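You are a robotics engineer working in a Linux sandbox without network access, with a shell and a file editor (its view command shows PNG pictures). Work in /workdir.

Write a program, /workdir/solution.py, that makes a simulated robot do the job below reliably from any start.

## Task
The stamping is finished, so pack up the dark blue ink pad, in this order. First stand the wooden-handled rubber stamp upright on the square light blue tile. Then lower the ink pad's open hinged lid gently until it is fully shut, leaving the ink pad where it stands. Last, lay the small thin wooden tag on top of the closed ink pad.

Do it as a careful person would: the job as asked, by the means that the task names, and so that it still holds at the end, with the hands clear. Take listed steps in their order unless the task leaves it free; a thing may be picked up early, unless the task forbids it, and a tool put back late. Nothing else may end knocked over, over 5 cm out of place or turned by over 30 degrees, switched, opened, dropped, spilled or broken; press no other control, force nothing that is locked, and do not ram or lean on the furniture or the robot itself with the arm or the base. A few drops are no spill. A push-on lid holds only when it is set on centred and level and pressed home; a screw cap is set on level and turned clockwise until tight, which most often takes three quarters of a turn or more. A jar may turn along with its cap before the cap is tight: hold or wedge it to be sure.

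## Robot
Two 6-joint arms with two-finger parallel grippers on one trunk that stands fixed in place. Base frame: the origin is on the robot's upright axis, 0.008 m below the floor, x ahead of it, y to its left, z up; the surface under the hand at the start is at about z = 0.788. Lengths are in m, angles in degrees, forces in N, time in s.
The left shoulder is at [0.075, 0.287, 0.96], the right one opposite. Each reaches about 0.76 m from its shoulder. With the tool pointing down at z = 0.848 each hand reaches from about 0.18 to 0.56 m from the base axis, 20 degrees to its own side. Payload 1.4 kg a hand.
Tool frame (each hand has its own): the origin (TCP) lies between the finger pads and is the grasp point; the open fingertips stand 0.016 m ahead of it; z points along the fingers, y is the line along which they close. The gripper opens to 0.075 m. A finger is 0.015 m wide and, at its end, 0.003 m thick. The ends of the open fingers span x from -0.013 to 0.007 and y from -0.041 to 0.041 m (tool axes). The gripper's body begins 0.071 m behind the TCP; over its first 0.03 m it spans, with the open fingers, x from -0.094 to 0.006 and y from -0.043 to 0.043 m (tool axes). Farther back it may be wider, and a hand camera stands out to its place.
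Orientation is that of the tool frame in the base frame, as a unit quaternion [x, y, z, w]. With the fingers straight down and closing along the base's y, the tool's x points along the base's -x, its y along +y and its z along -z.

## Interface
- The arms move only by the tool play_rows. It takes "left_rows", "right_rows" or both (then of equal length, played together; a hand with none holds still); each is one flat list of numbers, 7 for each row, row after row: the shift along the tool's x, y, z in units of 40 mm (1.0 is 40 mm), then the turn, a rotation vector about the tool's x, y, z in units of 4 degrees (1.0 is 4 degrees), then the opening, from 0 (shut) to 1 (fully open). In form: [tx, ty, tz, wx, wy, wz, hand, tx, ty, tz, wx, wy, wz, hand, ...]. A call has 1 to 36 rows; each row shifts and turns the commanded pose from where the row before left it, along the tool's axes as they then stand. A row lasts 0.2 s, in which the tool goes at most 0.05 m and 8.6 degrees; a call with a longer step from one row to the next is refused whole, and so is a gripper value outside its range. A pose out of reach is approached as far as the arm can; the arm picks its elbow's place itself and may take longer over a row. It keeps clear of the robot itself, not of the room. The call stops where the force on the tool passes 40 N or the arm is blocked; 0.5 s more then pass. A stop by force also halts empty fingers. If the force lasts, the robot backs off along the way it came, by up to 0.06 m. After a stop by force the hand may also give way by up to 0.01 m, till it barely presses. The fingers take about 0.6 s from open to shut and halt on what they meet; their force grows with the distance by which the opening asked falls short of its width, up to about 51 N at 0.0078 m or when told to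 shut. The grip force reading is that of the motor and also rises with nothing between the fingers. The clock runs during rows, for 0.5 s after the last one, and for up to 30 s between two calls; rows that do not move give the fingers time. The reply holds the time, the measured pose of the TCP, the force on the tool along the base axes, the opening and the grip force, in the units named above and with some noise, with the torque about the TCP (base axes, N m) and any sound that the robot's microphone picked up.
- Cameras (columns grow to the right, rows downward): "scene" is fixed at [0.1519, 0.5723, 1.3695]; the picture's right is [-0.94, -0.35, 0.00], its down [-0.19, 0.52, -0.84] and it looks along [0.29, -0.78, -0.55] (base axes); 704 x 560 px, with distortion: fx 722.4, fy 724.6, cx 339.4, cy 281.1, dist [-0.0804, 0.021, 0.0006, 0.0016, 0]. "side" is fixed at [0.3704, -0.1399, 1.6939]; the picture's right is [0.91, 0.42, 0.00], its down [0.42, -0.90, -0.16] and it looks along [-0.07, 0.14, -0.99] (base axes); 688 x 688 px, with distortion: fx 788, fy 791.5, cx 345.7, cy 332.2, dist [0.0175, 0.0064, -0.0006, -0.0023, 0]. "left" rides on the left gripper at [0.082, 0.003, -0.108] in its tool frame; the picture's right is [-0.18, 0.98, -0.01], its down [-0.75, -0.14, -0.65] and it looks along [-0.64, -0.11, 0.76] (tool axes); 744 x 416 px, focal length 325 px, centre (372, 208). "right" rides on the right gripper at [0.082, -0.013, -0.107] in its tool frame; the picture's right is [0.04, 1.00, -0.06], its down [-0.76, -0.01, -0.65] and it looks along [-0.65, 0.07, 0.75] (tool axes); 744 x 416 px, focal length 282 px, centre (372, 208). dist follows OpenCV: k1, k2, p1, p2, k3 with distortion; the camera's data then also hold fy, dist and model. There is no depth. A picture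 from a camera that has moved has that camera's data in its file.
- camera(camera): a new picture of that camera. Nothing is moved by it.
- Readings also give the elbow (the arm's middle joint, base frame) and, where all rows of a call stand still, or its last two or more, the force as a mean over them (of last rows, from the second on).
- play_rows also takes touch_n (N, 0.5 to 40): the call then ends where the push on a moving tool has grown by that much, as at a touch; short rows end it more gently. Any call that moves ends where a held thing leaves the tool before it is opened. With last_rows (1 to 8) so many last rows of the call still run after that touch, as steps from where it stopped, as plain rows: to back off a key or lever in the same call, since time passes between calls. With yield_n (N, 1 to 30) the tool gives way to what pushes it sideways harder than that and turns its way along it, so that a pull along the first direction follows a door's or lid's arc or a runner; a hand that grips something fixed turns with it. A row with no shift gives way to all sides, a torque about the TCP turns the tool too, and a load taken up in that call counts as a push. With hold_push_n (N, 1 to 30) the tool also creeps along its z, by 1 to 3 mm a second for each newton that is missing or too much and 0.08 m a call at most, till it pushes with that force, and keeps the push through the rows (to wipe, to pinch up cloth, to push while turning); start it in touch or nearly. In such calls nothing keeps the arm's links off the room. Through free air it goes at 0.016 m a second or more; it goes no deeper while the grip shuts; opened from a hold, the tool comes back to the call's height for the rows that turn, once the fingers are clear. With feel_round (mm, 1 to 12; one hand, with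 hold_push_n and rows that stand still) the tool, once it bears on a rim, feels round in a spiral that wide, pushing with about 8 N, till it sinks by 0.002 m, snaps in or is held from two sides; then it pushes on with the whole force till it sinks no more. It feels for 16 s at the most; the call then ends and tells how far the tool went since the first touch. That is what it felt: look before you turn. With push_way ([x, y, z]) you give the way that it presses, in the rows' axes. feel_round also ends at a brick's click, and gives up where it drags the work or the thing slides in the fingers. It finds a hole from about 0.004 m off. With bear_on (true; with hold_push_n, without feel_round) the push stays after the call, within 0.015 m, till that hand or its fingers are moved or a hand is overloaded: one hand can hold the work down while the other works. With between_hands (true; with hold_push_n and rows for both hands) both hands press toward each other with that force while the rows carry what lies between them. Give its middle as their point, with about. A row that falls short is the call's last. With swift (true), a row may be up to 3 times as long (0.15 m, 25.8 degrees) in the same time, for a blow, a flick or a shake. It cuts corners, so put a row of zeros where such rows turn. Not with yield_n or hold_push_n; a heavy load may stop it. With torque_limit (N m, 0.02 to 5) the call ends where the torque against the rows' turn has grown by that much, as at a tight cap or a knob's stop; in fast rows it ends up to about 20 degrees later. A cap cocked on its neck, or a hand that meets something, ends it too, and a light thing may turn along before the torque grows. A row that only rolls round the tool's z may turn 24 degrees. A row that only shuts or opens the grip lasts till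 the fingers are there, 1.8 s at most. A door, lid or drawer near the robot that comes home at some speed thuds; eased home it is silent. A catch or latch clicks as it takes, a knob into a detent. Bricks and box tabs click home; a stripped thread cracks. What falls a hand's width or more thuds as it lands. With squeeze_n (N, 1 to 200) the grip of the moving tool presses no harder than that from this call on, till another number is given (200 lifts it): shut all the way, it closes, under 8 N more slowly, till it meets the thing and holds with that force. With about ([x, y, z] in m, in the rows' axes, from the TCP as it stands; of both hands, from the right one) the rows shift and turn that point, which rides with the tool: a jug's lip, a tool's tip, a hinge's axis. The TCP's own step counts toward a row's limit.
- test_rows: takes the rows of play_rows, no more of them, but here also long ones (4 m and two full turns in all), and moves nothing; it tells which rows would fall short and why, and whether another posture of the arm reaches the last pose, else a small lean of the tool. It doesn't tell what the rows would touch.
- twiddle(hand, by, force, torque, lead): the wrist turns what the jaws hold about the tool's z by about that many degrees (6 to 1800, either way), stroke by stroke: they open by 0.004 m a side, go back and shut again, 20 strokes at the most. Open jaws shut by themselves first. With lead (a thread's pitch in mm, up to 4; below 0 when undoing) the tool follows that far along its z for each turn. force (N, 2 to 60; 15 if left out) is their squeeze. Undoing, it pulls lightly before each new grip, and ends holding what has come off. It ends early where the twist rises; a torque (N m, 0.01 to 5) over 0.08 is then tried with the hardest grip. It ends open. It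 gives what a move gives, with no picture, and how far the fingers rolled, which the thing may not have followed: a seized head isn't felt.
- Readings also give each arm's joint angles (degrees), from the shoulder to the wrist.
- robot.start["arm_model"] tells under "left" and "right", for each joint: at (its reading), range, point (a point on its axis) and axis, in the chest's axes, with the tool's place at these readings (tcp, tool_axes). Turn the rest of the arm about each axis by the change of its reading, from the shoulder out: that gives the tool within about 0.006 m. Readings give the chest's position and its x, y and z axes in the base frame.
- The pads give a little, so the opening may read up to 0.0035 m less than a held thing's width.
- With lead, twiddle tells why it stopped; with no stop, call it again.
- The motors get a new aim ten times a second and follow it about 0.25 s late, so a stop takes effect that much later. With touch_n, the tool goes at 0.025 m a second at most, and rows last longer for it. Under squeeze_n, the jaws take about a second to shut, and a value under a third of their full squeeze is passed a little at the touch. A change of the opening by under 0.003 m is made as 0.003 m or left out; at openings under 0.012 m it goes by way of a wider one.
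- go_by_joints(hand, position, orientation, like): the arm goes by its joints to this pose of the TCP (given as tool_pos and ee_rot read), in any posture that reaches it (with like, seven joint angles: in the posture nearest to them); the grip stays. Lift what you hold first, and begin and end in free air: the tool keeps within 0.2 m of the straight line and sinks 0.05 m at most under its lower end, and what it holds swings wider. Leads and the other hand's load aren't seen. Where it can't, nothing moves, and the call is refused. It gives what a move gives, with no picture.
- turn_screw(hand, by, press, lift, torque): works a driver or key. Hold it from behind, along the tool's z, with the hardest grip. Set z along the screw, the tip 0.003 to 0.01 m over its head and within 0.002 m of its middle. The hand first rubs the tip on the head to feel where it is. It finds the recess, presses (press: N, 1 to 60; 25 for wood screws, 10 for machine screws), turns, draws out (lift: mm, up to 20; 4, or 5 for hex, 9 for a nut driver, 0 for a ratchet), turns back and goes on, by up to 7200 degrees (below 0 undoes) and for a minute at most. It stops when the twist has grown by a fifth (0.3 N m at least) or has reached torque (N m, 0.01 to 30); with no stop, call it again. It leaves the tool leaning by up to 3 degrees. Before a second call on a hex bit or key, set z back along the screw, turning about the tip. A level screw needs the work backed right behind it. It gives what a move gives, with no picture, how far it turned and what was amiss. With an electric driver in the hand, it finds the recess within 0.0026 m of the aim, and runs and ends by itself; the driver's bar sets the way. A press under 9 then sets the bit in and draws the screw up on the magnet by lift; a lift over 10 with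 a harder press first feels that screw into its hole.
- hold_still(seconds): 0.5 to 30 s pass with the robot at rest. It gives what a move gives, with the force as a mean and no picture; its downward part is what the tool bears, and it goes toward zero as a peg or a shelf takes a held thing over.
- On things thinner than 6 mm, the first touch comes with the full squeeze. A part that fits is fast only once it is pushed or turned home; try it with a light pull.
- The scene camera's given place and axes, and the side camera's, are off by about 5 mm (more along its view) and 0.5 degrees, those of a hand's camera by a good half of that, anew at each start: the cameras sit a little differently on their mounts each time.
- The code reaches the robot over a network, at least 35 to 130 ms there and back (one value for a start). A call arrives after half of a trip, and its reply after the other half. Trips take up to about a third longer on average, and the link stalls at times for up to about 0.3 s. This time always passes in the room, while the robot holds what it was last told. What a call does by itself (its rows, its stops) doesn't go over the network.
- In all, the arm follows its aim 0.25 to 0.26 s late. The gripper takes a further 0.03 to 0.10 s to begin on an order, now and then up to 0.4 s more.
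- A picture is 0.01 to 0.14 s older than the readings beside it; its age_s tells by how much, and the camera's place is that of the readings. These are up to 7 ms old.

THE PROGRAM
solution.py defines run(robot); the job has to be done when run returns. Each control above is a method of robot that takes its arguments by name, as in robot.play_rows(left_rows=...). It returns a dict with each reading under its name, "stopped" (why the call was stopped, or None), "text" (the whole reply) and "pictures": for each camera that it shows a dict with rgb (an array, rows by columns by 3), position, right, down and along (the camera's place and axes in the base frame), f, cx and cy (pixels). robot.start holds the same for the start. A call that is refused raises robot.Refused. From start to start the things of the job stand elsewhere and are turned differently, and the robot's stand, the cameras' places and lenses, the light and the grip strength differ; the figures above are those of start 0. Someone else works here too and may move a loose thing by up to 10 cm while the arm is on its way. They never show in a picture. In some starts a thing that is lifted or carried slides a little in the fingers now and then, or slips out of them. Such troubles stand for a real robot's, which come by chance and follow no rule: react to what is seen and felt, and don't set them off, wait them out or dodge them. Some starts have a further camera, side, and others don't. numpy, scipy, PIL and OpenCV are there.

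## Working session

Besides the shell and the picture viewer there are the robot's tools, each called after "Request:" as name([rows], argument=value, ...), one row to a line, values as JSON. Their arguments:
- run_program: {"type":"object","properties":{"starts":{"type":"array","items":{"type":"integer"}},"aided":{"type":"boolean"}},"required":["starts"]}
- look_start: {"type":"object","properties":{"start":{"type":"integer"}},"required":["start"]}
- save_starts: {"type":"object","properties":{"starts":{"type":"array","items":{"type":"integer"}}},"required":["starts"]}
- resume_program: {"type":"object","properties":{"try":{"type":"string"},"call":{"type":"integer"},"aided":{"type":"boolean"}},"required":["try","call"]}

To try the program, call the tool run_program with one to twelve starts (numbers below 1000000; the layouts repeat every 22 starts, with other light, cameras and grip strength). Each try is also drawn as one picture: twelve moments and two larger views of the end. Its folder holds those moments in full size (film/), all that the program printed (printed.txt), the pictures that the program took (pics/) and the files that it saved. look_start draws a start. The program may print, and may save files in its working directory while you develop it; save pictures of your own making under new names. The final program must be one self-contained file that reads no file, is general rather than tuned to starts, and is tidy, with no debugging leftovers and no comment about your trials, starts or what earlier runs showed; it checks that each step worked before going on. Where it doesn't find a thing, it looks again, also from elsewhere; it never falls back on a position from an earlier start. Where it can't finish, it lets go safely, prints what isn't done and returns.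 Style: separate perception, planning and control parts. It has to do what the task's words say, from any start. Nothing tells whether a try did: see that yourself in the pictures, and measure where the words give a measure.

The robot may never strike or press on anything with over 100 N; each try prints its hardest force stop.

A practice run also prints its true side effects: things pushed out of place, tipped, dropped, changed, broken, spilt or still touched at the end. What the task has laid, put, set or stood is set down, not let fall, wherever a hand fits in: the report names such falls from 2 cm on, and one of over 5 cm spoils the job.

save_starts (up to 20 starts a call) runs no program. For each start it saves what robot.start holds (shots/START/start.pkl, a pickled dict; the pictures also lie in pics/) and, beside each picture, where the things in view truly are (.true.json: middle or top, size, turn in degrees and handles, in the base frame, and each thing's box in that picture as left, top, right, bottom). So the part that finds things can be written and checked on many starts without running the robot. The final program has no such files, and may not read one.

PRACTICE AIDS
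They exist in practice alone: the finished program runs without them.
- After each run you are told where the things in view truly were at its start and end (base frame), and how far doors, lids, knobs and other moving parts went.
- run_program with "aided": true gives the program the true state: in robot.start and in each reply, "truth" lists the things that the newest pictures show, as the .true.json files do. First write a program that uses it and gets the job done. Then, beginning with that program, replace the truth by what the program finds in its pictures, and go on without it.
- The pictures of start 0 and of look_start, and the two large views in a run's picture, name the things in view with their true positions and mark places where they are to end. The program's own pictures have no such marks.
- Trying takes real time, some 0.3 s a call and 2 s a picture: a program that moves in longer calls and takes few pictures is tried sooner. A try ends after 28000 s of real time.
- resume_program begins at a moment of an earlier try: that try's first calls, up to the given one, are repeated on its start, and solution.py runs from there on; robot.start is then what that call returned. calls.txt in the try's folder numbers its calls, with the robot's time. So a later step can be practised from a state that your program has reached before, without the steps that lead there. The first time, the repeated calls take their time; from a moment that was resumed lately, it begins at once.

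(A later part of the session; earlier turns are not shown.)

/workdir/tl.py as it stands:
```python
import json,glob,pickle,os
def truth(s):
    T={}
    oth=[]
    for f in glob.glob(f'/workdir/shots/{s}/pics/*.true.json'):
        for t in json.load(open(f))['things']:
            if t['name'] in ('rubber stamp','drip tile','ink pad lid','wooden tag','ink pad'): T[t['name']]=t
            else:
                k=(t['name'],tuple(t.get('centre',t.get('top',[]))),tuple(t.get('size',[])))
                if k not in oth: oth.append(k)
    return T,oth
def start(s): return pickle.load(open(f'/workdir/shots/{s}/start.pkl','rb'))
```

Request:
run_program(starts=[0], aided=true)

```text
start 0: the program ran to its end; ended at 54 s after 65 calls; force stops 0; side effects: none; picture: runs/003_start0/film.png
truly, at the start (base frame, m): rubber stamp middle [0.495, 0.007, 0.837], turned -83.0 degrees; drip tile middle [0.337, -0.086, 0.791], turned 54.0 degrees; ink pad lid middle [0.511, 0.009, 0.833], turned to 90.7 degrees (shut 0.0, open 180.0); wooden tag middle [0.335, 0.065, 0.79], turned 175.0 degrees; ink pad middle [0.469, 0.004, 0.795], turned -83.0 degrees; short jute-wrapped can middle [0.579, 0.104, 0.821], turned -88.0 degrees; button middle [0.536, -0.248, 0.79], turned 60.0 degrees; button middle [0.516, -0.287, 0.79], turned 161.0 degrees; button middle [0.582, -0.181, 0.79], turned -2.0 degrees; button middle [0.591, -0.254, 0.79], turned 33.0 degrees; button middle [0.63, -0.147, 0.79], turned -98.0 degrees
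truly, at the end (base frame, m): rubber stamp middle [0.495, 0.007, 0.837], turned -83.0 degrees; drip tile middle [0.337, -0.086, 0.791], turned 54.0 degrees; ink pad lid middle [0.511, 0.009, 0.833], turned to 90.7 degrees (shut 0.0, open 180.0); wooden tag middle [0.335, 0.065, 0.79], turned 175.0 degrees; ink pad middle [0.469, 0.004, 0.795], turned -83.0 degrees; button middle [0.516, -0.287, 0.79], turned 161.0 degrees; button middle [0.536, -0.248, 0.79], turned 60.0 degrees; button middle [0.582, -0.181, 0.79], turned -2.0 degrees; button middle [0.591, -0.254, 0.79], turned 33.0 degrees; crayon middle [0.547, -0.399, 0.792], turned -111.0 degrees; button middle [0.63, -0.147, 0.79], turned -98.0 degrees; hot glue gun middle [0.679, -0.365, 0.841], turned 97.0 degrees; glue gun trigger middle [0.678, -0.359, 0.824], turned to -0.0 degrees (shut 0.0, open 24.0); short jute-wrapped can middle [0.579, 0.104, 0.821], turned -88.0 degrees; loaded hot glue stick middle [0.684, -0.411, 0.892], slid to 0.0 (shut 0.0, open 0.046)
truly, parts that move: ink pad lid turns from 0 (shut) to 180 (open) degrees: 90.7 at the start, 90.7 to 90.7 on the way, 90.7 at the end; glue gun trigger turns from 0 (shut) to 24 (open) degrees: -0 at the start, -0 to -0 on the way, -0 at the end; loaded hot glue stick slides from 0 (shut) to 46 (open) mm: 0 at the start, 0 to 0 on the way, 0 at the end
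hort by 0.233 m and 0.0 degrees; no clear posture reaches the last pose from here)', 'right hand would fall short': 'row 1 (row 1: joint 4 at its end (1 is at the shoulder); short by 0.233 m and 0.0 degrees; no clear posture reaches the last pose from here)', 'truth': [{'name': 'rubber stamp', 'centre': [0.495, 0.007, 0.837], 'size': [0.058, 0.027, 0.069], 'yaw': -83.0, 'tilt': 0, 'foot_top_z': [0.802, 0.871]}, {'name': 'drip tile', 'centre': [0.337, -0.086, 0.791], 'size': [0.073, 0.073, 0.006], 'yaw': 54.0, 'tilt': 0, 'foot_top_z': [0.788, 0.794]}, {'name': 'ink pad lid', 'centre': [0.511, 0.009, 0.833], 'moves': 'turns', 'axis': [-0.11, 0.99, 0.0], 'pivot': [0.505, 0.008, 0.796], 'now': 90.7, 'shut_open': [0.0, 180.0]}, {'name': 'wooden tag', 'centre': [0.335, 0.065, 0.79], 'size': [0.08, 0.05, 0.003], 'yaw': 175.0, 'tilt': 0, 'foot_top_z': [0.788, 0.791]}, {'name': 'ink pad', 'centre': [0.469, 0.004, 0.795], 'size': [0.11, 0.071, 0.014], 'yaw': -83.0, 'tilt': 0, 'foot_top_z': [0.788, 0.802]}, {'name': 'button', 'centre': [0.516, -0.287, 0.79], 'size': [0.022, 0.021, 0.004], 'yaw': 161.0, 'tilt': 0, 'foot_top_z': [0.788, 0.792]}, {'name': 'button', 'centre': [0.536, -0.248, 0.79], 'size': [0.022, 0.021, 0.004], 'yaw': 60.0, 'tilt': 0, 'foot_top_z': [0.788, 0.792]}, {'name': 'button', 'centre': [0.582, -0.181, 0.79], 'size': [0.022, 0.021, 0.004], 'yaw': -2.0, 'tilt': 0, 'foot_top_z': [0.788, 0.792]}, {'name': 'button', 'centre': [0.591, -0.254, 0.79], 'size': [0.022, 0.021, 0.004], 'yaw': 33.0, 'tilt': 0, 'foot_top_z': [0.788, 0.792]}, {'name': 'crayon', 'centre': [0.547, -0.399, 0.792], 'size': [0.092, 0.008, 0.008], 'yaw': -111.0, 'tilt': 0, 'foot_top_z': [0.788, 0.796]}, {'name': 'button', 'centre': [0.63, -0.147, 0.79], 'size': [0.022, 0.021, 0.004], 'yaw': -98.0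, 'tilt': 0, 'foot_top_z': [0.788, 0.792]}, {'name': 'hot glue gun', 'centre': [0.679, -0.365, 0.841], 'size': [0.193, 0.055, 0.106], 'yaw': 97.0, 'tilt': 0, 'foot_top_z': [0.787, 0.894]}, {'name': 'glue gun trigger', 'centre': [0.678, -0.359, 0.824], 'moves': 'turns', 'axis': [-0.99, -0.11, 0.0], 'pivot': [0.677, -0.346, 0.838], 'now': -0.0, 'shut_open': [0.0, 24.0]}, {'name': 'short jute-wrapped can', 'centre': [0.579, 0.104, 0.821], 'size': [0.055, 0.055, 0.066], 'yaw': -88.0, 'tilt': 0, 'foot_top_z': [0.788, 0.854]}, {'name': 'loaded hot glue stick', 'centre': [0.684, -0.411, 0.892], 'moves': 'slides', 'axis': [-0.1, 0.89, -0.45], 'now': 0.0, 'shut_open': [0.0, 0.046]}], 'pictures': {}}
```

```bash
cd /workdir/runs/003_start0; ls . pics film; cut -c1-220 printed.txt | grep -v '^left_\|^chest'; head -5 calls.txt
```

```text
.:
calls.txt
film
film.png
log.pkl
pics
printed.txt
solution.py

film:
00_0s.png
01_5s.png
02_11s.png
03_21s.png
04_26s.png
05_31s.png
06_37s.png
07_37s.png
08_39s.png
09_50s.png
10_53s.png
11_54s.png

pics:
000_left.json
000_left.png
000_right.json
000_right.png
000_scene.json
000_scene.png
000_side.json
000_side.png
004_right.json
004_right.png
048_right.json
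048_right.png
051_right.json
051_right.png
052_scene.json
052_scene.png
054_right.json
054_right.png
055_scene.json
055_scene.png
057_right.json
057_right.png
059_right.json
059_right.png
062_right.json
062_right.png
064_right.json
064_right.png
069_right.json
069_right.png
071_right.json
071_right.png
072_scene.json
072_scene.png
073_side.json
073_side.png
[{'name': 'rubber stamp', 'centre': [0.495, 0.007, 0.837], 'size': [0.058, 0.027, 0.069], 'yaw': -83.0, 'tilt': 0, 'foot_top_z': [0.802, 0.871]}, {'name': 'drip tile', 'centre': [0.337, -0.086, 0.791], 'size': [0.073, 0.
cmd [ 0.2554 -0.0982  1.027 ] err [ 0.  -0.1  0. ] [0. 0. 0.] F [-0.3, 0.4, 0.1] None [] t 0.8 0.6
cmd [ 0.2554 -0.0982  1.027 ] err [ 0.  -0.1  0. ] [0. 0. 0.] F [0.0, 0.4, 0.9] None [] t 1.8 0.6
t: 1.8
right_tool_pos: [0.2554, -0.0983, 1.027]
right_ee_rot: [-0.001, 1.0, 0.0, 0.002]
right_force: [0.0, 0.4, 0.9]
right_mean force: [-0.04, -0.09, -0.22]
right_ft_torque: [-0.01, -0.01, 0.0]
right_finger_gap: 0.0751
right_finger_force: 0.1
right_joint angles: [40.2, 9.7, 0.0, 83.3, 86.9, 90.2, 40.2]
right_elbow: [0.109, -0.2581, 1.22]
right joints allow a turn about the tool's z of: [80.0, -170.0]
cmd [ 0.38 -0.03  0.95] err [-2.1  2.7  3.1] [ 0.3 -0.7  0. ] F [-9.9, -7.7, -3.3] None [] t 3.6 1.3
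taken
cmd [ 0.38 -0.03  0.95] err [-1.6  3.1  3.2] [ 0.3 -0.8  0. ] F [-4.7, -3.3, -1.8] None [] t 4.6 0.6
cmd [ 0.38 -0.03  0.95] err [-1.6  3.1  3.2] [ 0.3 -0.8  0. ] F [-5.5, -3.9, -1.4] None [] t 5.5 0.5
cmd [ 0.382 -0.03   0.95 ] err [-2.4  2.1  1.4] [ 0.1 -0.5  0. ] F [-5.6, -2.8, -2.8] None [] t 6.3 1.1
cmd [ 0.384 -0.03   0.95 ] err [-1.7  1.4  2.7] [ 0.1 -0.5  0. ] F [-10.6, -8.0, -4.0] None [] t 7.2 0.6
cmd [ 0.386 -0.03   0.95 ] err [-2.   1.1  2.4] [ 0.1 -0.5  0. ] F [-7.1, -4.2, -2.6] None [] t 8.1 0.7
cmd [ 0.388 -0.03   0.95 ] err [-2.2  0.6  2. ] [ 0.1 -0.5  0. ] F [-5.5, -4.0, -1.9] None [] t 8.9 0.6
cmd [ 0.386 -0.03   0.95 ] err [-0.2  0.8  2.2] [ 0.2 -0.6  0. ] F [0.9, 1.4, 0.6] None [] t 9.8 0.6
cmd [ 0.384 -0.03   0.95 ] err [-0.3 -0.5 -1.2] [-0.3  0.1  0. ] F [7.2, 5.0, 2.6] None [] t 10.6 0.6
cmd [ 0.382 -0.03   0.95 ] err [-1.5 -1.  -6.3] [-0.8  0.7  0.2] F [-1.2, -0.9, -2.3] None [] t 11.4 1.0
cmd [ 0.38 -0.03  0.95] err [ 0.1 -1.6 -5.6] [-0.6  0.3  0.1] F [3.9, 2.0, 0.2] None [] t 12.3 0.6
cmd [ 0.378 -0.03   0.95 ] err [-0.3 -2.4 -5.1] [-0.6  0.3  0.1] F [7.4, 5.1, 2.1] None [] t 13.2 0.7
cmd [ 0.376 -0.03   0.95 ] err [ 1.  -2.5 -4.8] [-0.6  0.5  0.1] F [8.8, 6.0, 1.8] None [] t 14.0 0.7
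cmd [ 0.376 -0.028  0.95 ] err [-0.3 -3.4 -4.9] [-0.7  0.6  0.1] F [-1.0, -1.8, -2.1] None [] t 14.8 0.7
cmd [ 0.376 -0.026  0.95 ] err [ 0.4 -1.9 -1.8] [-0.2  0.   0.1] F [-4.6, -4.0, -3.1] None [] t 15.7 0.6
cmd [ 0.376 -0.024  0.95 ] err [ 0.9 -1.9  1.1] [ 0.1 -0.5  0.1] F [-4.5, -4.3, -2.3] None [] t 16.5 0.9
cmd [ 0.376 -0.022  0.95 ] err [ 0.3 -0.9  2.9] [ 0.2 -0.5  0.1] F [-4.5, -4.0, -3.1] None [] t 17.4 0.6
cmd [ 0.376 -0.024  0.95 ] err [0.8 0.9 2.5] [ 0.2 -0.6  0.1] F [1.6, 0.3, 1.2] None [] t 18.2 0.6
cmd [ 0.376 -0.026  0.95 ] err [0.7 1.7 1.7] [ 0.  -0.3  0. ] F [3.7, 3.2, 2.5] None [] t 19.2 0.6
cmd [ 0.376 -0.028  0.95 ] err [-0.9  1.3 -2.7] [-0.6  0.3 -0.1] F [3.9, 3.1, 1.8] None [] t 20.0 0.6
cmd [ 0.376 -0.03   0.95 ] err [-1.1  1.7 -4.3] [-0.6  0.5  0. ] F [4.9, 4.5, 1.1] None [] t 20.9 0.6
cmd [ 0.376 -0.032  0.95 ] err [-0.8  1.6 -4.9] [-0.6  0.5  0. ] F [8.8, 8.2, 2.1] None [] t 21.7 0.9
cmd [ 0.376 -0.034  0.95 ] err [-0.7  1.6 -4.8] [-0.6  0.5  0. ] F [4.3, 3.3, 0.1] None [] t 22.7 0.7
cmd [ 0.376 -0.034  0.952] err [-0.8  0.5 -6.7] [-0.8  0.7  0. ] F [-4.8, -3.2, -3.5] None [] t 23.6 0.5
cmd [ 0.376 -0.034  0.954] err [-0.6  0.1 -7. ] [-0.7  0.6  0. ] F [0.0, 0.0, -1.8] None [] t 24.4 0.5
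cmd [ 0.376 -0.034  0.956] err [-1.4  0.2 -7.1] [-0.7  0.6  0. ] F [0.7, 0.9, -1.5] None [] t 25.3 0.5
cmd [ 0.376 -0.034  0.958] err [-1.3  0.  -7.6] [-0.6  0.5  0. ] F [1.3, 1.8, -2.0] None [] t 26.2 0.5
cmd [ 0.376 -0.034  0.96 ] err [-1.2 -0.5 -6.6] [-0.6  0.5  0. ] F [-0.9, 0.8, -1.6] None [] t 27.0 1.1
cmd [ 0.376 -0.034  0.962] err [-1.8 -0.2 -4.1] [-0.5  0.3  0.1] F [-2.3, -1.0, -2.8] None [] t 27.9 0.6
cmd [ 0.376 -0.034  0.96 ] err [-0.2  0.4 -2.5] [-0.3  0.1  0.1] F [3.6, 3.0, 0.3] None [] t 28.7 0.7
cmd [ 0.376 -0.034  0.958] err [-1.  -0.2 -4. ] [-0.5  0.3  0.1] F [1.5, 1.4, 1.4] None [] t 29.6 0.7
cmd [ 0.376 -0.034  0.956] err [-0.2  0.1 -2.7] [-0.5  0.2  0.1] F [9.0, 6.3, 3.6] None [] t 30.6 0.7
cmd [ 0.376 -0.034  0.954] err [ 0.3  0.6 -1.8] [-0.3  0.1  0.1] F [7.2, 6.2, 2.3] None [] t 31.4 0.6
cmd [ 0.376 -0.034  0.952] err [-0.6  0.1 -3.7] [-0.5  0.5  0.1] F [8.7, 7.4, 3.6] None [] t 32.2 1.0
cmd [ 0.376 -0.034  0.95 ] err [-1.1 -0.1 -4.7] [-0.5  0.5  0.1] F [1.7, 2.3, 1.2] None [] t 33.1 0.7
cmd [ 0.376 -0.034  0.948] err [-0.6  0.1 -2.9] [-0.5  0.3  0.1] F [4.8, 3.8, 1.3] None [] t 33.9 0.6
cmd [ 0.376 -0.034  0.946] err [-1.  -0.2 -4.1] [-0.6  0.3  0.1] F [5.9, 3.9, 1.3] None [] t 34.8 0.6
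cmd [0.42 0.   0.92] err [-20.9 -16.3  13.9] [ 0.4 -0.8 -3.7] F [-9.2, -6.7, -2.9] None [] t 35.8 0.9
cmd [0.44 0.   0.9 ] err [-21.7 -18.3   5.9] [-0.1  0.7 -3.3] F [7.6, 6.8, 1.4] None [] t 37.2 0.9
cmd [0.44 0.   0.9 ] err [-21.  -17.5   6.5] [-0.5  5.8 -3.6] F [4.0, 3.2, 0.4] None [] t 38.9 1.1
cmd [ 0.4  -0.05  0.9 ] err [-24.5 -14.3  18.5] [-0.2  4.3 -3.2] F [-0.1, -0.2, -0.7] None [] t 41.3 1.4
cmd [ 0.38 -0.19  0.88] err [-33.5 -12.1  16.6] [-0.3  5.2 -3. ] F [4.8, 2.4, 0.7] None [] t 43.1 1.1
cmd [ 0.38 -0.19  0.83] err [-37.  -12.1  21.2] [ 0.2  4.3 -2.8] F [0.3, -0.8, 1.4] None [] t 44.4 0.7
cmd [ 0.38 -0.19  0.78] err [-41.  -12.9  28. ] [-0.1  4.8 -3. ] F [-1.4, -0.5, 0.5] stopped in row 17 (right hand): the force on the tool changed by as much as was asked; the commanded pose now lies on the row's line, a
t: 48.7
right_tool_pos: [0.339, -0.2029, 0.808]
right_ee_rot: [-0.147, 0.988, 0.019, 0.045]
right_force: [-1.4, -0.5, 0.5]
right_ft_torque: [0.09, 0.03, 0.04]
right_finger_gap: 0.0751
right_finger_force: 0.1
right_joint angles: [18.2, 21.5, 0.0, 120.0, 33.1, 88.7, 1.4]
right_elbow: [0.171, -0.2641, 1.206]
right joints allow a turn about the tool's z of: [120.0, -120.0]
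stopped in row 17 (right hand): the force on the tool changed by as much as was asked; the commanded pose now lies on the row's line, as far along as the tool got
cmd [ 0.38 -0.19  0.78] err [-41.  -13.1  28. ] [-0.1  4.7 -3.1] F [-0.9, 1.4, 1.0] None [] t 49.7 0.6
cmd [ 0.38 -0.19  0.83] err [-39.9 -13.6  23.7] [-0.4  5.4 -3.1] F [-0.6, -0.5, -2.5] None [] t 50.7 1.2
cmd [ 0.38 -0.19  0.88] err [-33.5 -15.4  23.3] [-0.4  5.7 -2.9] F [-1.3, 1.0, -1.7] None [] t 51.8 0.8
cmd [ 0.38 -0.19  0.88] err [-32.8 -16.3  24.7] [-0.5  5.4 -3.1] F [-2.1, 0.8, -0.9] None [] t 53.0 0.8
t: 53.0
right_tool_pos: [0.3472, -0.2063, 0.9047]
right_ee_rot: [-0.146, 0.988, 0.017, 0.039]
right_force: [-2.1, 0.8, -0.9]
right_mean force: [-0.39, 0.31, -1.66]
right_ft_torque: [-0.03, -0.05, -0.02]
right_finger_gap: 0.0
right_finger_force: 39.2
right_joint angles: [17.3, 14.0, 0.0, 105.6, 55.8, 88.8, 0.6]
right_elbow: [0.1399, -0.2754, 1.2161]
right joints allow a turn about the tool's z of: [120.0, -120.0]
{'stopped': None, 'text': 'right hand would fall short: row 1 (row 1: joint 4 at its end (1 is at the shoulder); short by 0.233 m and 0.0 degrees; no clear posture reaches the last pose from here)', 'right hand would fal
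1 0.8 s play_rows
2 1.8 s play_rows
3 3.6 s play_rows
4 3.8 s camera
5 4.6 s play_rows
```

View /workdir/runs/003_start0/film.png

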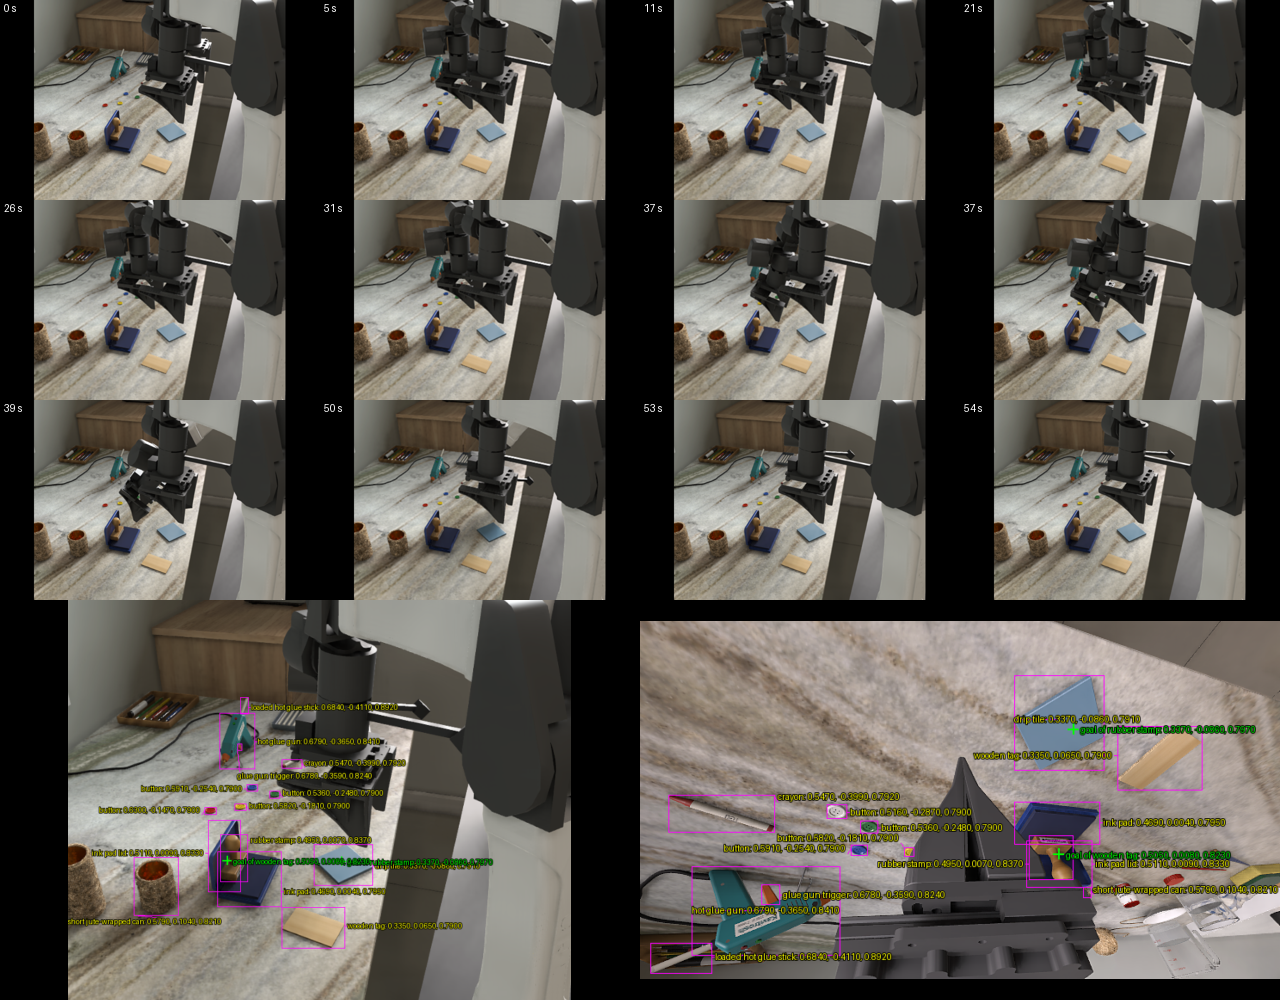

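```bash
cd /workdir; cat > mont.py <<'E'
import sys,cv2,numpy as np,os
out=sys.argv[1];cols=int(sys.argv[2]);w=int(sys.argv[3]);fs=sys.argv[4:]
ims=[]
for f in fs:
    im=cv2.imread(f);im=cv2.resize(im,(w,int(im.shape[0]*w/im.shape[1])),interpolation=cv2.INTER_AREA)
    cv2.putText(im,os.path.basename(f)[:-4],(3,14),0,.5,(0,255,255),1);ims.append(im)
rows=[]
for i in range(0,len(ims),cols):
    r=ims[i:i+cols];h=max(a.shape[0] for a in r)
    r=[np.pad(a,((0,h-a.shape[0]),(0,0),(0,0))) for a in r]+[np.zeros((h,w,3),np.uint8)]*(cols-len(r))
    rows.append(np.hstack(r))
cv2.imwrite(out,np.vstack(rows))
E
cd runs/003_start0/pics; python3 /workdir/mont.py /workdir/v/a.png 2 744 048_right.png 054_right.png 062_right.png 064_right.png 071_right.png 055_scene.png
```

```text
(no output)
```

View /workdir/v/a.png

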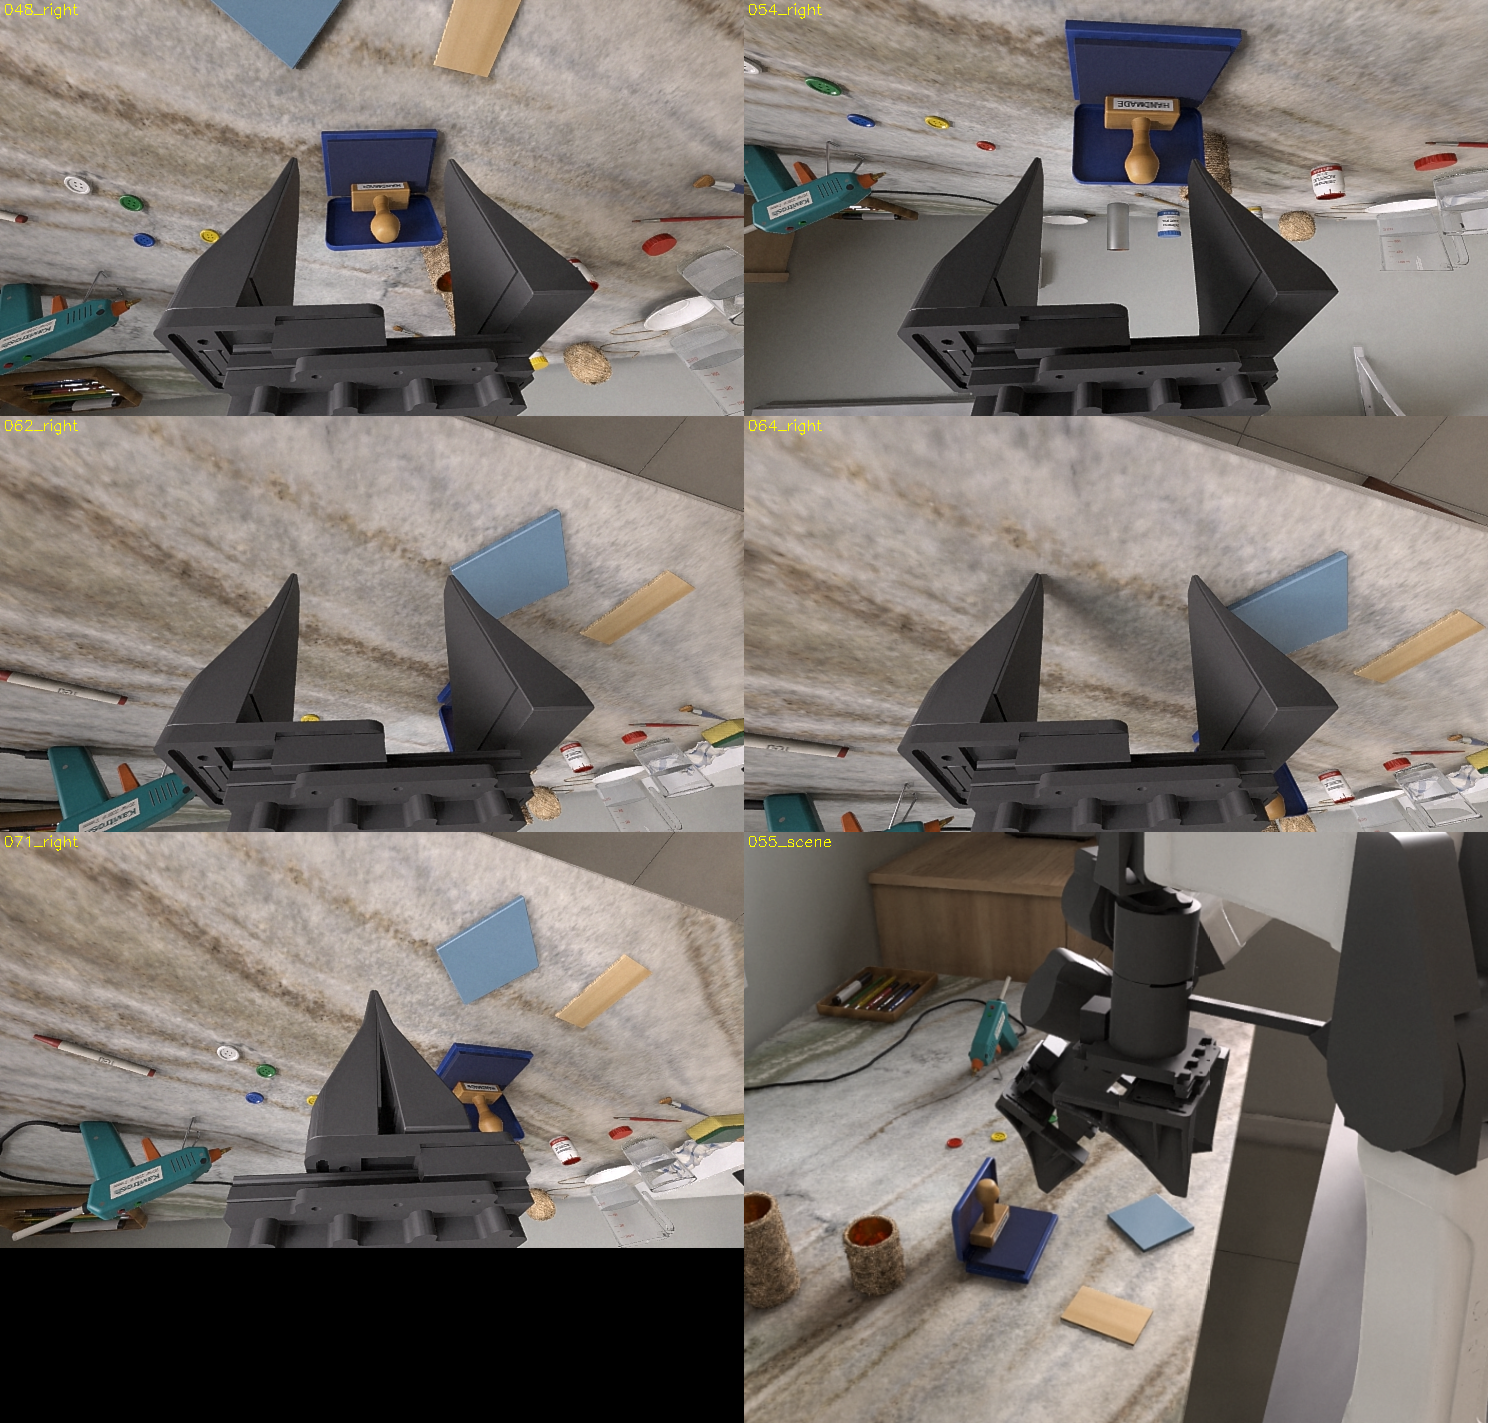

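```bash
mkdir -p /workdir/src; cd /workdir; cat > src/p0_geom.py <<'E'
import cv2
import numpy as np
from scipy.ndimage import map_coordinates
from scipy.optimize import least_squares
from scipy.spatial.transform import Rotation

# =============================================================================
# Geometry
# =============================================================================

UP = np.array([0.0, 0.0, 1.0])


def unit(v):
    return v / np.maximum(np.linalg.norm(v, axis=-1, keepdims=True), 1e-12)


def turn(rotvec):
    """Rotation matrix of a rotation vector in radians."""
    return cv2.Rodrigues(np.asarray(rotvec, float))[0]


def turn_of(matrix):
    return Rotation.from_matrix(matrix).as_rotvec()


def about(axis, degrees):
    return turn(np.eye(3)["xyz".index(axis)] * np.radians(degrees))


def wrap(degrees, period=360.0):
    return (degrees + period / 2) % period - period / 2


def heading(v):
    return float(np.degrees(np.arctan2(v[1], v[0])))


class Pose:
    """A rigid frame: origin p and axes as the columns of R."""

    def __init__(self, p=(0, 0, 0), R=None):
        self.p = np.array(p, float)
        self.R = np.eye(3) if R is None else np.array(R, float)

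    def __matmul__(self, other):
        if isinstance(other, Pose):
            return Pose(self.p + self.R @ other.p, self.R @ other.R)
        return np.asarray(other, float) @ self.R.T + self.p

    def inv(self):
        return Pose(-self.R.T @ self.p, self.R.T)

    def shifted(self, by):
        return Pose(self.p + by, self.R)

    def nudged(self, six):
        """Shifted by six[:3] and turned about its own origin by six[3:]."""
        return Pose(self.p + six[:3], turn(six[3:6]) @ self.R)

    def minus(self, other):
        return np.r_[self.p - other.p, turn_of(self.R @ other.R.T)]
E
cat > src/p1_view.py <<'E'
# =============================================================================
# Perception: cameras and the table top
# =============================================================================


class View:
    """One picture with its lens and the best known pose of its camera."""

    def __init__(self, name, picture):
        self.name = name
        self.rgb = np.ascontiguousarray(picture["rgb"], dtype=np.uint8)
        axes = np.column_stack([picture[k] for k in ("right", "down", "along")])
        self.given = Pose(picture["position"], Rotation.from_matrix(axes).as_matrix())
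        self.pose = self.given
        self.focal = np.array([picture["f"], picture.get("fy", picture["f"])], float)
        self.centre = np.array([picture["cx"], picture["cy"]], float) - 0.5
        self.dist = np.array(picture.get("dist", np.zeros(5)), float)
        self.free = np.ones(self.rgb.shape[:2], np.uint8)
        self.smooth = cv2.GaussianBlur(self.rgb.astype(np.float32), (0, 0), 0.7)

    def distort(self, n):
        if not self.dist.any():
            return n
        k1, k2, p1, p2, k3 = self.dist
        x, y = n[..., 0], n[..., 1]
        r2 = np.minimum(x * x + y * y, 1.0)
        radial = 1 + r2 * (k1 + r2 * (k2 + r2 * k3))
        return np.stack([x * radial + 2 * p1 * x * y + p2 * (r2 + 2 * x * x),
                         y * radial + p1 * (r2 + 2 * y * y) + 2 * p2 * x * y], -1)

    def project(self, points, pose=None):
        pose = pose or self.pose
        c = (np.asarray(points) - pose.p) @ pose.R
        n = c[..., :2] / np.maximum(c[..., 2:], 1e-4)
        return self.distort(n) * self.focal + self.centre

    def normalised(self, pixels):
        seen = (np.asarray(pixels, float) - self.centre) / self.focal
        n = seen
        for _ in range(5 if self.dist.any() else 0):
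            n = n + seen - self.distort(n)
        return n

    def rays(self, pixels, pose=None):
        n = self.normalised(pixels)
        return unit(np.concatenate([n, np.ones_like(n[..., :1])], -1)) @ (pose or self.pose).R.T

    def on_level(self, pixels, z, pose=None):
        """Where the pixels' rays meet the level plane at height z."""
        pose = pose or self.pose
        d = self.rays(pixels, pose)
        return pose.p + d * ((z - pose.p[2]) / np.minimum(d[..., 2:], -1e-3))

    def shows(self, pixels, margin=1):
        """Which pixels lie in the picture and not on the camera's own hand."""
        h, w = self.free.shape
        u, v = pixels[..., 0], pixels[..., 1]
        inside = (u >= margin) & (u <= w - 1 - margin) & (v >= margin) & (v <= h - 1 - margin)
        rows = np.clip(np.round(v), 0, h - 1).astype(int)
        cols = np.clip(np.round(u), 0, w - 1).astype(int)
        return inside & (self.free[rows, cols] > 0)

    def colours(self, pixels):
        at = np.clip(pixels, -1e4, 1e4).astype(np.float32)
        flat = at.reshape(at.shape[0], -1, 2)
        got = cv2.remap(self.smooth, flat, None, cv2.INTER_LINEAR, borderMode=cv2.BORDER_REPLICATE)
        return got.reshape(at.shape[:-1] + (3,))


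def level_grid(low, high, z, cell):
    x, y = np.meshgrid(np.arange(low[0], high[0], cell), np.arange(low[1], high[1], cell))
    return np.dstack([x, y, np.full_like(x, z)])


def grain(view, grid, blur):
    """The table's pattern as seen from above, free of shading, and where it is valid."""
    pixels = view.project(grid)
    rgb = view.colours(pixels)
    to_camera = view.pose.p - grid
    distance = np.linalg.norm(to_camera, axis=-1)
    footprint = distance ** 2 / np.maximum(to_camera[..., 2], 1e-3) / view.focal[0]
    valid = view.shows(pixels) & (footprint < 0.005) & (rgb[..., 2] < 1.3 * rgb[..., 0] + 8)
    valid = cv2.erode(valid.astype(np.uint8), np.ones((3, 3), np.uint8)).astype(np.float32)
    grey = np.log(rgb.mean(-1) + 10)

    def mean(image, sigma):
        return cv2.GaussianBlur(image * valid, (0, 0), sigma) / (cv2.GaussianBlur(valid, (0, 0), sigma) + 1e-4)

    detail = mean(grey, blur) - mean(grey, 4 * blur)
    return detail / np.sqrt(mean(detail ** 2, 5 * blur) + 2e-5) * valid, valid


def peak_offset(left, middle, right):
    return 0.5 * (left - right) / np.minimum(left - 2 * middle + right, -1e-9)


def match_table(reference, view, z, cell, search, span):
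    """Pixels of two views that show the same spots of the table top."""
    ahead = unit(view.pose.R[:2, 2]) * span * 0.6
    middle = view.pose.p[:2] + ahead if view.name in ("left", "right") else view.on_level(view.centre, z)[:2]
    grid = level_grid(middle - span, middle + span, z, cell)
    known, known_valid = grain(reference, grid, 1.1)
    seen, seen_valid = grain(view, grid, 1.1)
    half, reach = 12, int(search / cell)
    box = (2 * half + 1,) * 2
    usable = (cv2.blur(seen_valid, box) > 0.85) & (cv2.blur(known_valid, box) > 0.6)
    stride = int(max(7, np.sqrt(usable.sum() / 350)))
    known = np.pad(known, reach)
    here, there = [], []
    for r in range(half, seen.shape[0] - half, stride):
        for c in range(half, seen.shape[1] - half, stride):
            if not usable[r, c]:
                continue
            window = known[r - half:r + half + 1 + 2 * reach, c - half:c + half + 1 + 2 * reach]
            score = cv2.matchTemplate(window, seen[r - half:r + half + 1, c - half:c + half + 1], cv2.TM_CCOEFF_NORMED)
            _, best, _, (i, j) = cv2.minMaxLoc(score)
            if 0.5 < best < 0.999 and 0 < i < 2 * reach and 0 < j < 2 * reach:
                shift = (i + peak_offset(*score[j, i - 1:i + 2]) - reach, j + peak_offset(*score[j - 1:j + 2, i]) - reach, 0)
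                here.append(grid[r, c])
                there.append(grid[r, c] + np.array(shift) * cell)
    return reference.project(np.reshape(there, (-1, 3))), view.project(np.reshape(here, (-1, 3)))


def agreeing(view, spots, pixels, tolerance):
    """The largest set of matches that one plane explains."""
    if len(spots) < 10:
        return np.zeros(len(spots), bool)
    ideal = view.normalised(pixels) * view.focal
    _, mask = cv2.findHomography(spots[:, :2] * 1000, ideal, cv2.RANSAC, tolerance, maxIters=5000, confidence=0.999)
    return np.zeros(len(spots), bool) if mask is None else mask.ravel() > 0


def register(reference, view, z, doubt):
    """Set view.pose so that the table's pattern lies as in the reference; gives the matches or None."""
    guess = view.pose
    span = float(np.clip(0.12 + 0.9 * (guess.p[2] - z), 0.2, 0.36))
    weights = np.repeat(1 / np.array(doubt), 3)
    matches = None
    for cell, search, tolerance in ((0.002, 0.06, 5.0), (0.0013, 0.012, 2.0), (0.001, 0.004, 1.2)):
        known, pixels = match_table(reference, view, z, cell, search, span)
        spots = reference.on_level(known, z)
        keep = agreeing(view, spots, pixels, tolerance)
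        if keep.sum() < 12:
            matches = None
            continue

        def misfit(six):
            return np.r_[(view.project(spots[keep], guess.nudged(six)) - pixels[keep]).ravel() * 2 / tolerance, six * weights]

        fit = least_squares(misfit, view.pose.minus(guess), loss="soft_l1", x_scale=1 / weights)
        view.pose = guess.nudged(fit.x)
        close = np.median(np.abs(fit.fun[:-6])) < 1.0 and keep.sum() >= 20
        matches = (known[keep], pixels[keep]) if close else None
        view.dbg = getattr(view,'dbg',[]) + [(len(keep), int(keep.sum()), round(float(np.median(np.abs(fit.fun[:-6]))*tolerance/2),2))]  #DBG
    if matches is None:
        view.pose = guess
    return matches
E
cat > build.py <<'E'
import glob,sys,re
def source(pat='p*',dbg=True):
    parts=[open(f).read().rstrip()+'\n' for f in sorted(glob.glob(f'/workdir/src/{pat}.py'))]
    s='\n\n'.join(parts)
    if not dbg: s=''.join(l for l in s.splitlines(True) if '#DBG' not in l)
    return s
if __name__=='__main__':
    open('/workdir/lib.py','w').write(source())
    a=sys.argv[1:]
    if a and a[0]=='final': open('/workdir/solution.py','w').write(source(dbg=False))
    elif a: open('/workdir/solution.py','w').write(source()+''.join('\n\n'+open(f).read() for f in a))
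E
python3 build.py; cat > t_reg.py <<'E'
from lib import *
from tl import *
import time
np.set_printoptions(precision=1,suppress=True,linewidth=200)
for s in list(range(12))+[13,14]:
    d=start(s);T,_=truth(s);z=T['ink pad']['foot_top_z'][0]
    ref=View('scene',d['pictures']['scene'])
    for c in ['left','right','side']:
        v=View(c,d['pictures'][c]);t=time.time()
        m=register(ref,v,z,(.015,.08))
        e=v.pose.minus(v.given)
        o=''
        if c!='side':
            tool=Pose(d[c+'_tool_pos'],Rotation.from_quat(d[c+'_ee_rot']).as_matrix())
            o=(v.pose@v.given.inv()@tool).minus(tool)[:3]*1e3
        print(s,c,m is not None,e[:3]*1e3,np.degrees(e[3:]),'tcp',o,getattr(v,'dbg',0),round(time.time()-t,1))
E
python3 t_reg.py
```

```text
0 left True [-5.1 -0.8 -2.5] [ 1.1 -2.3 -0.9] tcp [-0.9 -0.1  0.8] [(228, 142, 0.37), (166, 141, 0.2), (162, 142, 0.16)] 0.5
0 right True [ 3.7 -4.4  4.1] [0.7 2.2 1.2] tcp [-0.9 -1.3  1. ] [(201, 105, 0.34), (151, 128, 0.25), (129, 121, 0.18)] 0.4
0 side True [-21.6   9.    0.6] [-0.4 -1.1 -0.5] tcp  [(173, 104, 0.41), (146, 126, 0.29), (127, 114, 0.3)] 0.4
1 left True [-15.4   6.2   0.1] [-1.2 -1.8 -0.7] tcp [-12.2   3.1   3.2] [(250, 173, 0.35), (222, 210, 0.24), (204, 186, 0.18)] 0.4
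1 right True [-3.5  3.8  0.6] [-1.1  0.1  3.9] tcp [-4.1  7.2  0.4] [(256, 198, 0.32), (221, 205, 0.15), (200, 193, 0.14)] 0.4
1 side True [-1.9  3.8  3.6] [0.1 0.1 0.5] tcp  [(202, 108, 0.26), (152, 123, 0.16), (137, 123, 0.15)] 0.4
2 left True [22.4 10.4  3. ] [ 2.7  1.2 -2.1] tcp [20.  12.4  1. ] [(252, 145, 0.37), (187, 164, 0.23), (174, 164, 0.2)] 0.4
2 right True [25.  -4.1  6. ] [-1.3  4.4  1.9] tcp [16.1 -4.1  0. ] [(270, 159, 0.28), (177, 151, 0.17), (158, 153, 0.16)] 0.4
2 side True [-12.   13.3   1. ] [-0.5 -0.6  0.2] tcp  [(210, 120, 0.27), (145, 124, 0.19), (146, 139, 0.19)] 0.5
3 left True [ -0.2 -10.1   7.3] [ 2.9 -0.3  0.6] tcp [ 0.3 -3.7  7.5] [(283, 224, 0.23), (253, 222, 0.13), (228, 211, 0.12)] 0.5
3 right True [-7.9 -9.  10.4] [ 2.2 -1.6 -1.6] tcp [-4.7 -7.4 13.3] [(279, 240, 0.34), (279, 255, 0.16), (247, 233, 0.13)] 0.4
3 side True [ -8.9 -13.9  23.4] [-0.2 -0.6  0.1] tcp  [(214, 144, 0.21), (167, 151, 0.14), (160, 152, 0.15)] 0.4
4 left True [-0.6  1.5 -2.8] [ 0.2 -1.8 -1.1] tcp [ 2.5  0.2 -0.1] [(229, 185, 0.19), (229, 217, 0.09), (208, 201, 0.07)] 0.4
4 right True [-10.    4.8  -7.6] [ 2.8 -3.   2.4] tcp [-4.8 13.8 -2.1] [(217, 146, 0.28), (215, 201, 0.07), (196, 188, 0.07)] 0.4
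4 side True [ 5.6 -4.3  0.3] [ 0.  -0.2 -0.7] tcp  [(243, 162, 0.17), (180, 160, 0.07), (182, 170, 0.07)] 0.4
5 left True [-6.6 -1.5 -1.3] [ 1.5 -3.  -0.5] tcp [-1.1  0.5  3. ] [(209, 129, 0.3), (157, 136, 0.14), (150, 138, 0.12)] 0.4
5 right True [-9.   4.1 -6.5] [-1.2 -1.  -0.6] tcp [-7.1  1.  -5.2] [(249, 175, 0.39), (206, 166, 0.17), (169, 152, 0.14)] 0.4
5 side True [ 3.6 -4.1  7.2] [ 0.5  0.2 -0.4] tcp  [(244, 136, 0.33), (167, 140, 0.19), (148, 133, 0.13)] 0.4
6 left True [ 2.4 -3.9  1.1] [-0.9 -1.2 -0.9] tcp [ 4.3 -6.8  3. ] [(222, 78, 0.21), (113, 100, 0.18), (101, 91, 0.12)] 0.4
6 right True [ 26.2 -13.1  15.3] [-1.3  6.4 -1. ] tcp [ 13.5 -17.    6.2] [(176, 54, 0.63), (86, 66, 0.19), (71, 68, 0.14)] 0.4
6 side True [10.5  1.6  7.3] [-0.1  0.6  0.5] tcp  [(272, 206, 0.4), (211, 186, 0.21), (206, 190, 0.18)] 0.4
7 left True [-4.9  7.7  7.8] [ 1.3  2.1 -0.5] tcp [-8.9  9.4  4.7] [(187, 55, 0.32), (82, 65, 0.12), (66, 62, 0.08)] 0.4
7 right True [10.3 -2.   5. ] [-5.5  3.2  1.7] tcp [ 4.2 -9.7 -0.8] [(216, 63, 0.3), (110, 73, 0.17), (75, 66, 0.06)] 0.4
7 side True [-3.  -3.4 11. ] [-0.   0.1  0.3] tcp  [(279, 217, 0.21), (229, 215, 0.12), (231, 216, 0.09)] 0.4
8 left True [15.9  5.4 -1.3] [-0.2 -1.3  0.5] tcp [18.3  5.8  0.5] [(151, 72, 0.34), (101, 88, 0.18), (92, 91, 0.19)] 0.4
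8 right True [ 8.8 13.1 -0.9] [ 0.5 -1.5  0.1] tcp [11.6 14.4  1.5] [(140, 54, 0.26), (88, 75, 0.16), (77, 68, 0.15)] 0.4
8 side True [ -1.   -1.  -13.7] [ 0.6 -0.2 -0.9] tcp  [(208, 144, 0.22), (163, 154, 0.2), (156, 147, 0.17)] 0.4
9 left True [  1.7 -12.7  -0.8] [1.3 1.1 3. ] tcp [-0.4 -5.8 -2.4] [(294, 269, 0.23), (292, 278, 0.12), (295, 283, 0.11)] 0.4
9 right True [ -0.4 -10.7  -0.6] [ 0.  -0.1  2.4] tcp [-0.7 -7.  -0.5] [(330, 273, 0.18), (277, 259, 0.08), (255, 239, 0.07)] 0.4
9 side True [-0.3 -4.7 -0.8] [ 0.  -0.2  0.4] tcp  [(232, 143, 0.2), (173, 148, 0.09), (157, 151, 0.08)] 0.4
10 left True [-6.7  4.9  9.9] [ 2.2 -1.1 -1.8] tcp [-4.7  6.1 11.5] [(312, 246, 0.31), (264, 246, 0.22), (254, 249, 0.2)] 0.4
10 right True [-13.5  -5.4   1.8] [ 0.9 -1.2  3.4] tcp [-12.2   1.    3.8] [(294, 249, 0.26), (260, 248, 0.12), (267, 249, 0.12)] 0.4
10 side True [-6.3  6.6 17.9] [-0.5  0.1 -0.5] tcp  [(179, 77, 0.3), (104, 88, 0.18), (101, 91, 0.17)] 0.4
11 left True [-0.6 -7.8  4.8] [0.1 0.3 0.3] tcp [-1.1 -7.3  4.5] [(299, 259, 0.26), (255, 238, 0.19), (263, 248, 0.16)] 0.4
11 right True [-0.2 -8.8  5.6] [ 0.7  0.3 -1.4] tcp [-0.5 -9.7  5.3] [(303, 272, 0.31), (287, 272, 0.26), (260, 248, 0.23)] 0.4
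11 side True [-16.3   1.6  19.7] [-0.3 -0.8  0.1] tcp  [(224, 137, 0.28), (155, 142, 0.13), (143, 140, 0.13)] 0.4
13 left True [ 1.  13.6 11.4] [ 3.4  2.5 -0.1] tcp [-3.8 20.1  7.4] [(268, 212, 0.37), (243, 218, 0.29), (227, 216, 0.3)] 0.4
13 right True [-1.6 -0.7  3.4] [-1.4  1.7  2.3] tcp [-5.5 -0.2  0.6] [(287, 247, 0.32), (258, 234, 0.22), (233, 212, 0.21)] 0.4
13 side True [-19.3  10.8   8.4] [-0.2 -1.1  0.2] tcp  [(182, 107, 0.5), (145, 120, 0.36), (128, 112, 0.31)] 0.4
14 left True [-0.6 12.3  7.7] [3.3 0.9 0.5] tcp [-2.3 19.   6.1] [(268, 201, 0.23), (240, 226, 0.16), (220, 216, 0.17)] 0.4
14 right True [ 1.8  2.7 10.3] [-4.8  1.8 -0.3] tcp [-1.5 -6.8  7.1] [(271, 190, 0.3), (222, 201, 0.13), (204, 197, 0.1)] 0.4
14 side True [ 1.6  2.5 11.3] [0.2 0.4 0.1] tcp  [(194, 121, 0.31), (155, 136, 0.29), (147, 137, 0.25)] 0.4
```

```bash
cd /workdir; cat > t_f.py <<'E'
from lib import *
from tl import *
ims=[]
for s,c in [(16,'left'),(13,'right'),(39,'right')]:
    d=start(s);v=View('scene',d['pictures']['scene'])
    T,_=truth(s);z=T['ink pad']['foot_top_z'][0]
    h=View(c,d['pictures'][c]);register(v,h,z,(.015,.08))
    tool=h.pose@h.given.inv()@Pose(d[c+'_tool_pos'],Rotation.from_quat(d[c+'_ee_rot']).as_matrix())
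    sg=np.sign((tool.inv()@v.pose.p)[1])
    x,zz=np.meshgrid(np.arange(-.12,.12,.0004),np.arange(-.17,.03,.0004))
    P=tool@np.dstack([x,x*0+sg*.039,zz])
    im=np.clip((v.colours(v.project(P))/255)**.6*255,0,255).astype(np.uint8)[:,:,::-1].copy()
    for a in np.arange(-.12,.12,.02):
        for b in np.arange(-.16,.03,.02):
            cv2.circle(im,(int((a+.12)/.0004),int((b+.17)/.0004)),1,(0,255,0),-1)
    cv2.circle(im,(300,425),3,(0,0,255),-1)
    ims.append(im)
row=[]
for s,c in [(1,'right'),(5,'right'),(9,'left')]:
    d=start(s);h=View(c,d['pictures'][c])
    tool=Pose(d[c+'_tool_pos'],Rotation.from_quat(d[c+'_ee_rot']).as_matrix())
    for sg in (-1,1):
        u,w=h.project(tool@np.array([0,sg*.039,.005])).astype(int)
        im=((h.rgb[w-35:w+45,u-25:u+25,::-1]/255)**.6*255).astype(np.uint8)
        im=cv2.resize(im,None,fx=6,fy=6,interpolation=cv2.INTER_CUBIC)
        for P in [(.007,.0375,.016),(.007,.041,.016),(-.013,.0375,.016),(0,.0375,0)]:
            q=(h.project(tool@(np.array(P)*[1,sg,1]))-[u-25,w-35]+.5)*6
            cv2.circle(im,tuple(q.astype(int)),2,(0,0,255),-1)
        row.append(im)
cv2.imwrite('v/a.png',np.vstack([np.hstack(ims),np.hstack(row)]))
E
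python3 t_f.py
```

```text
(no output)
```

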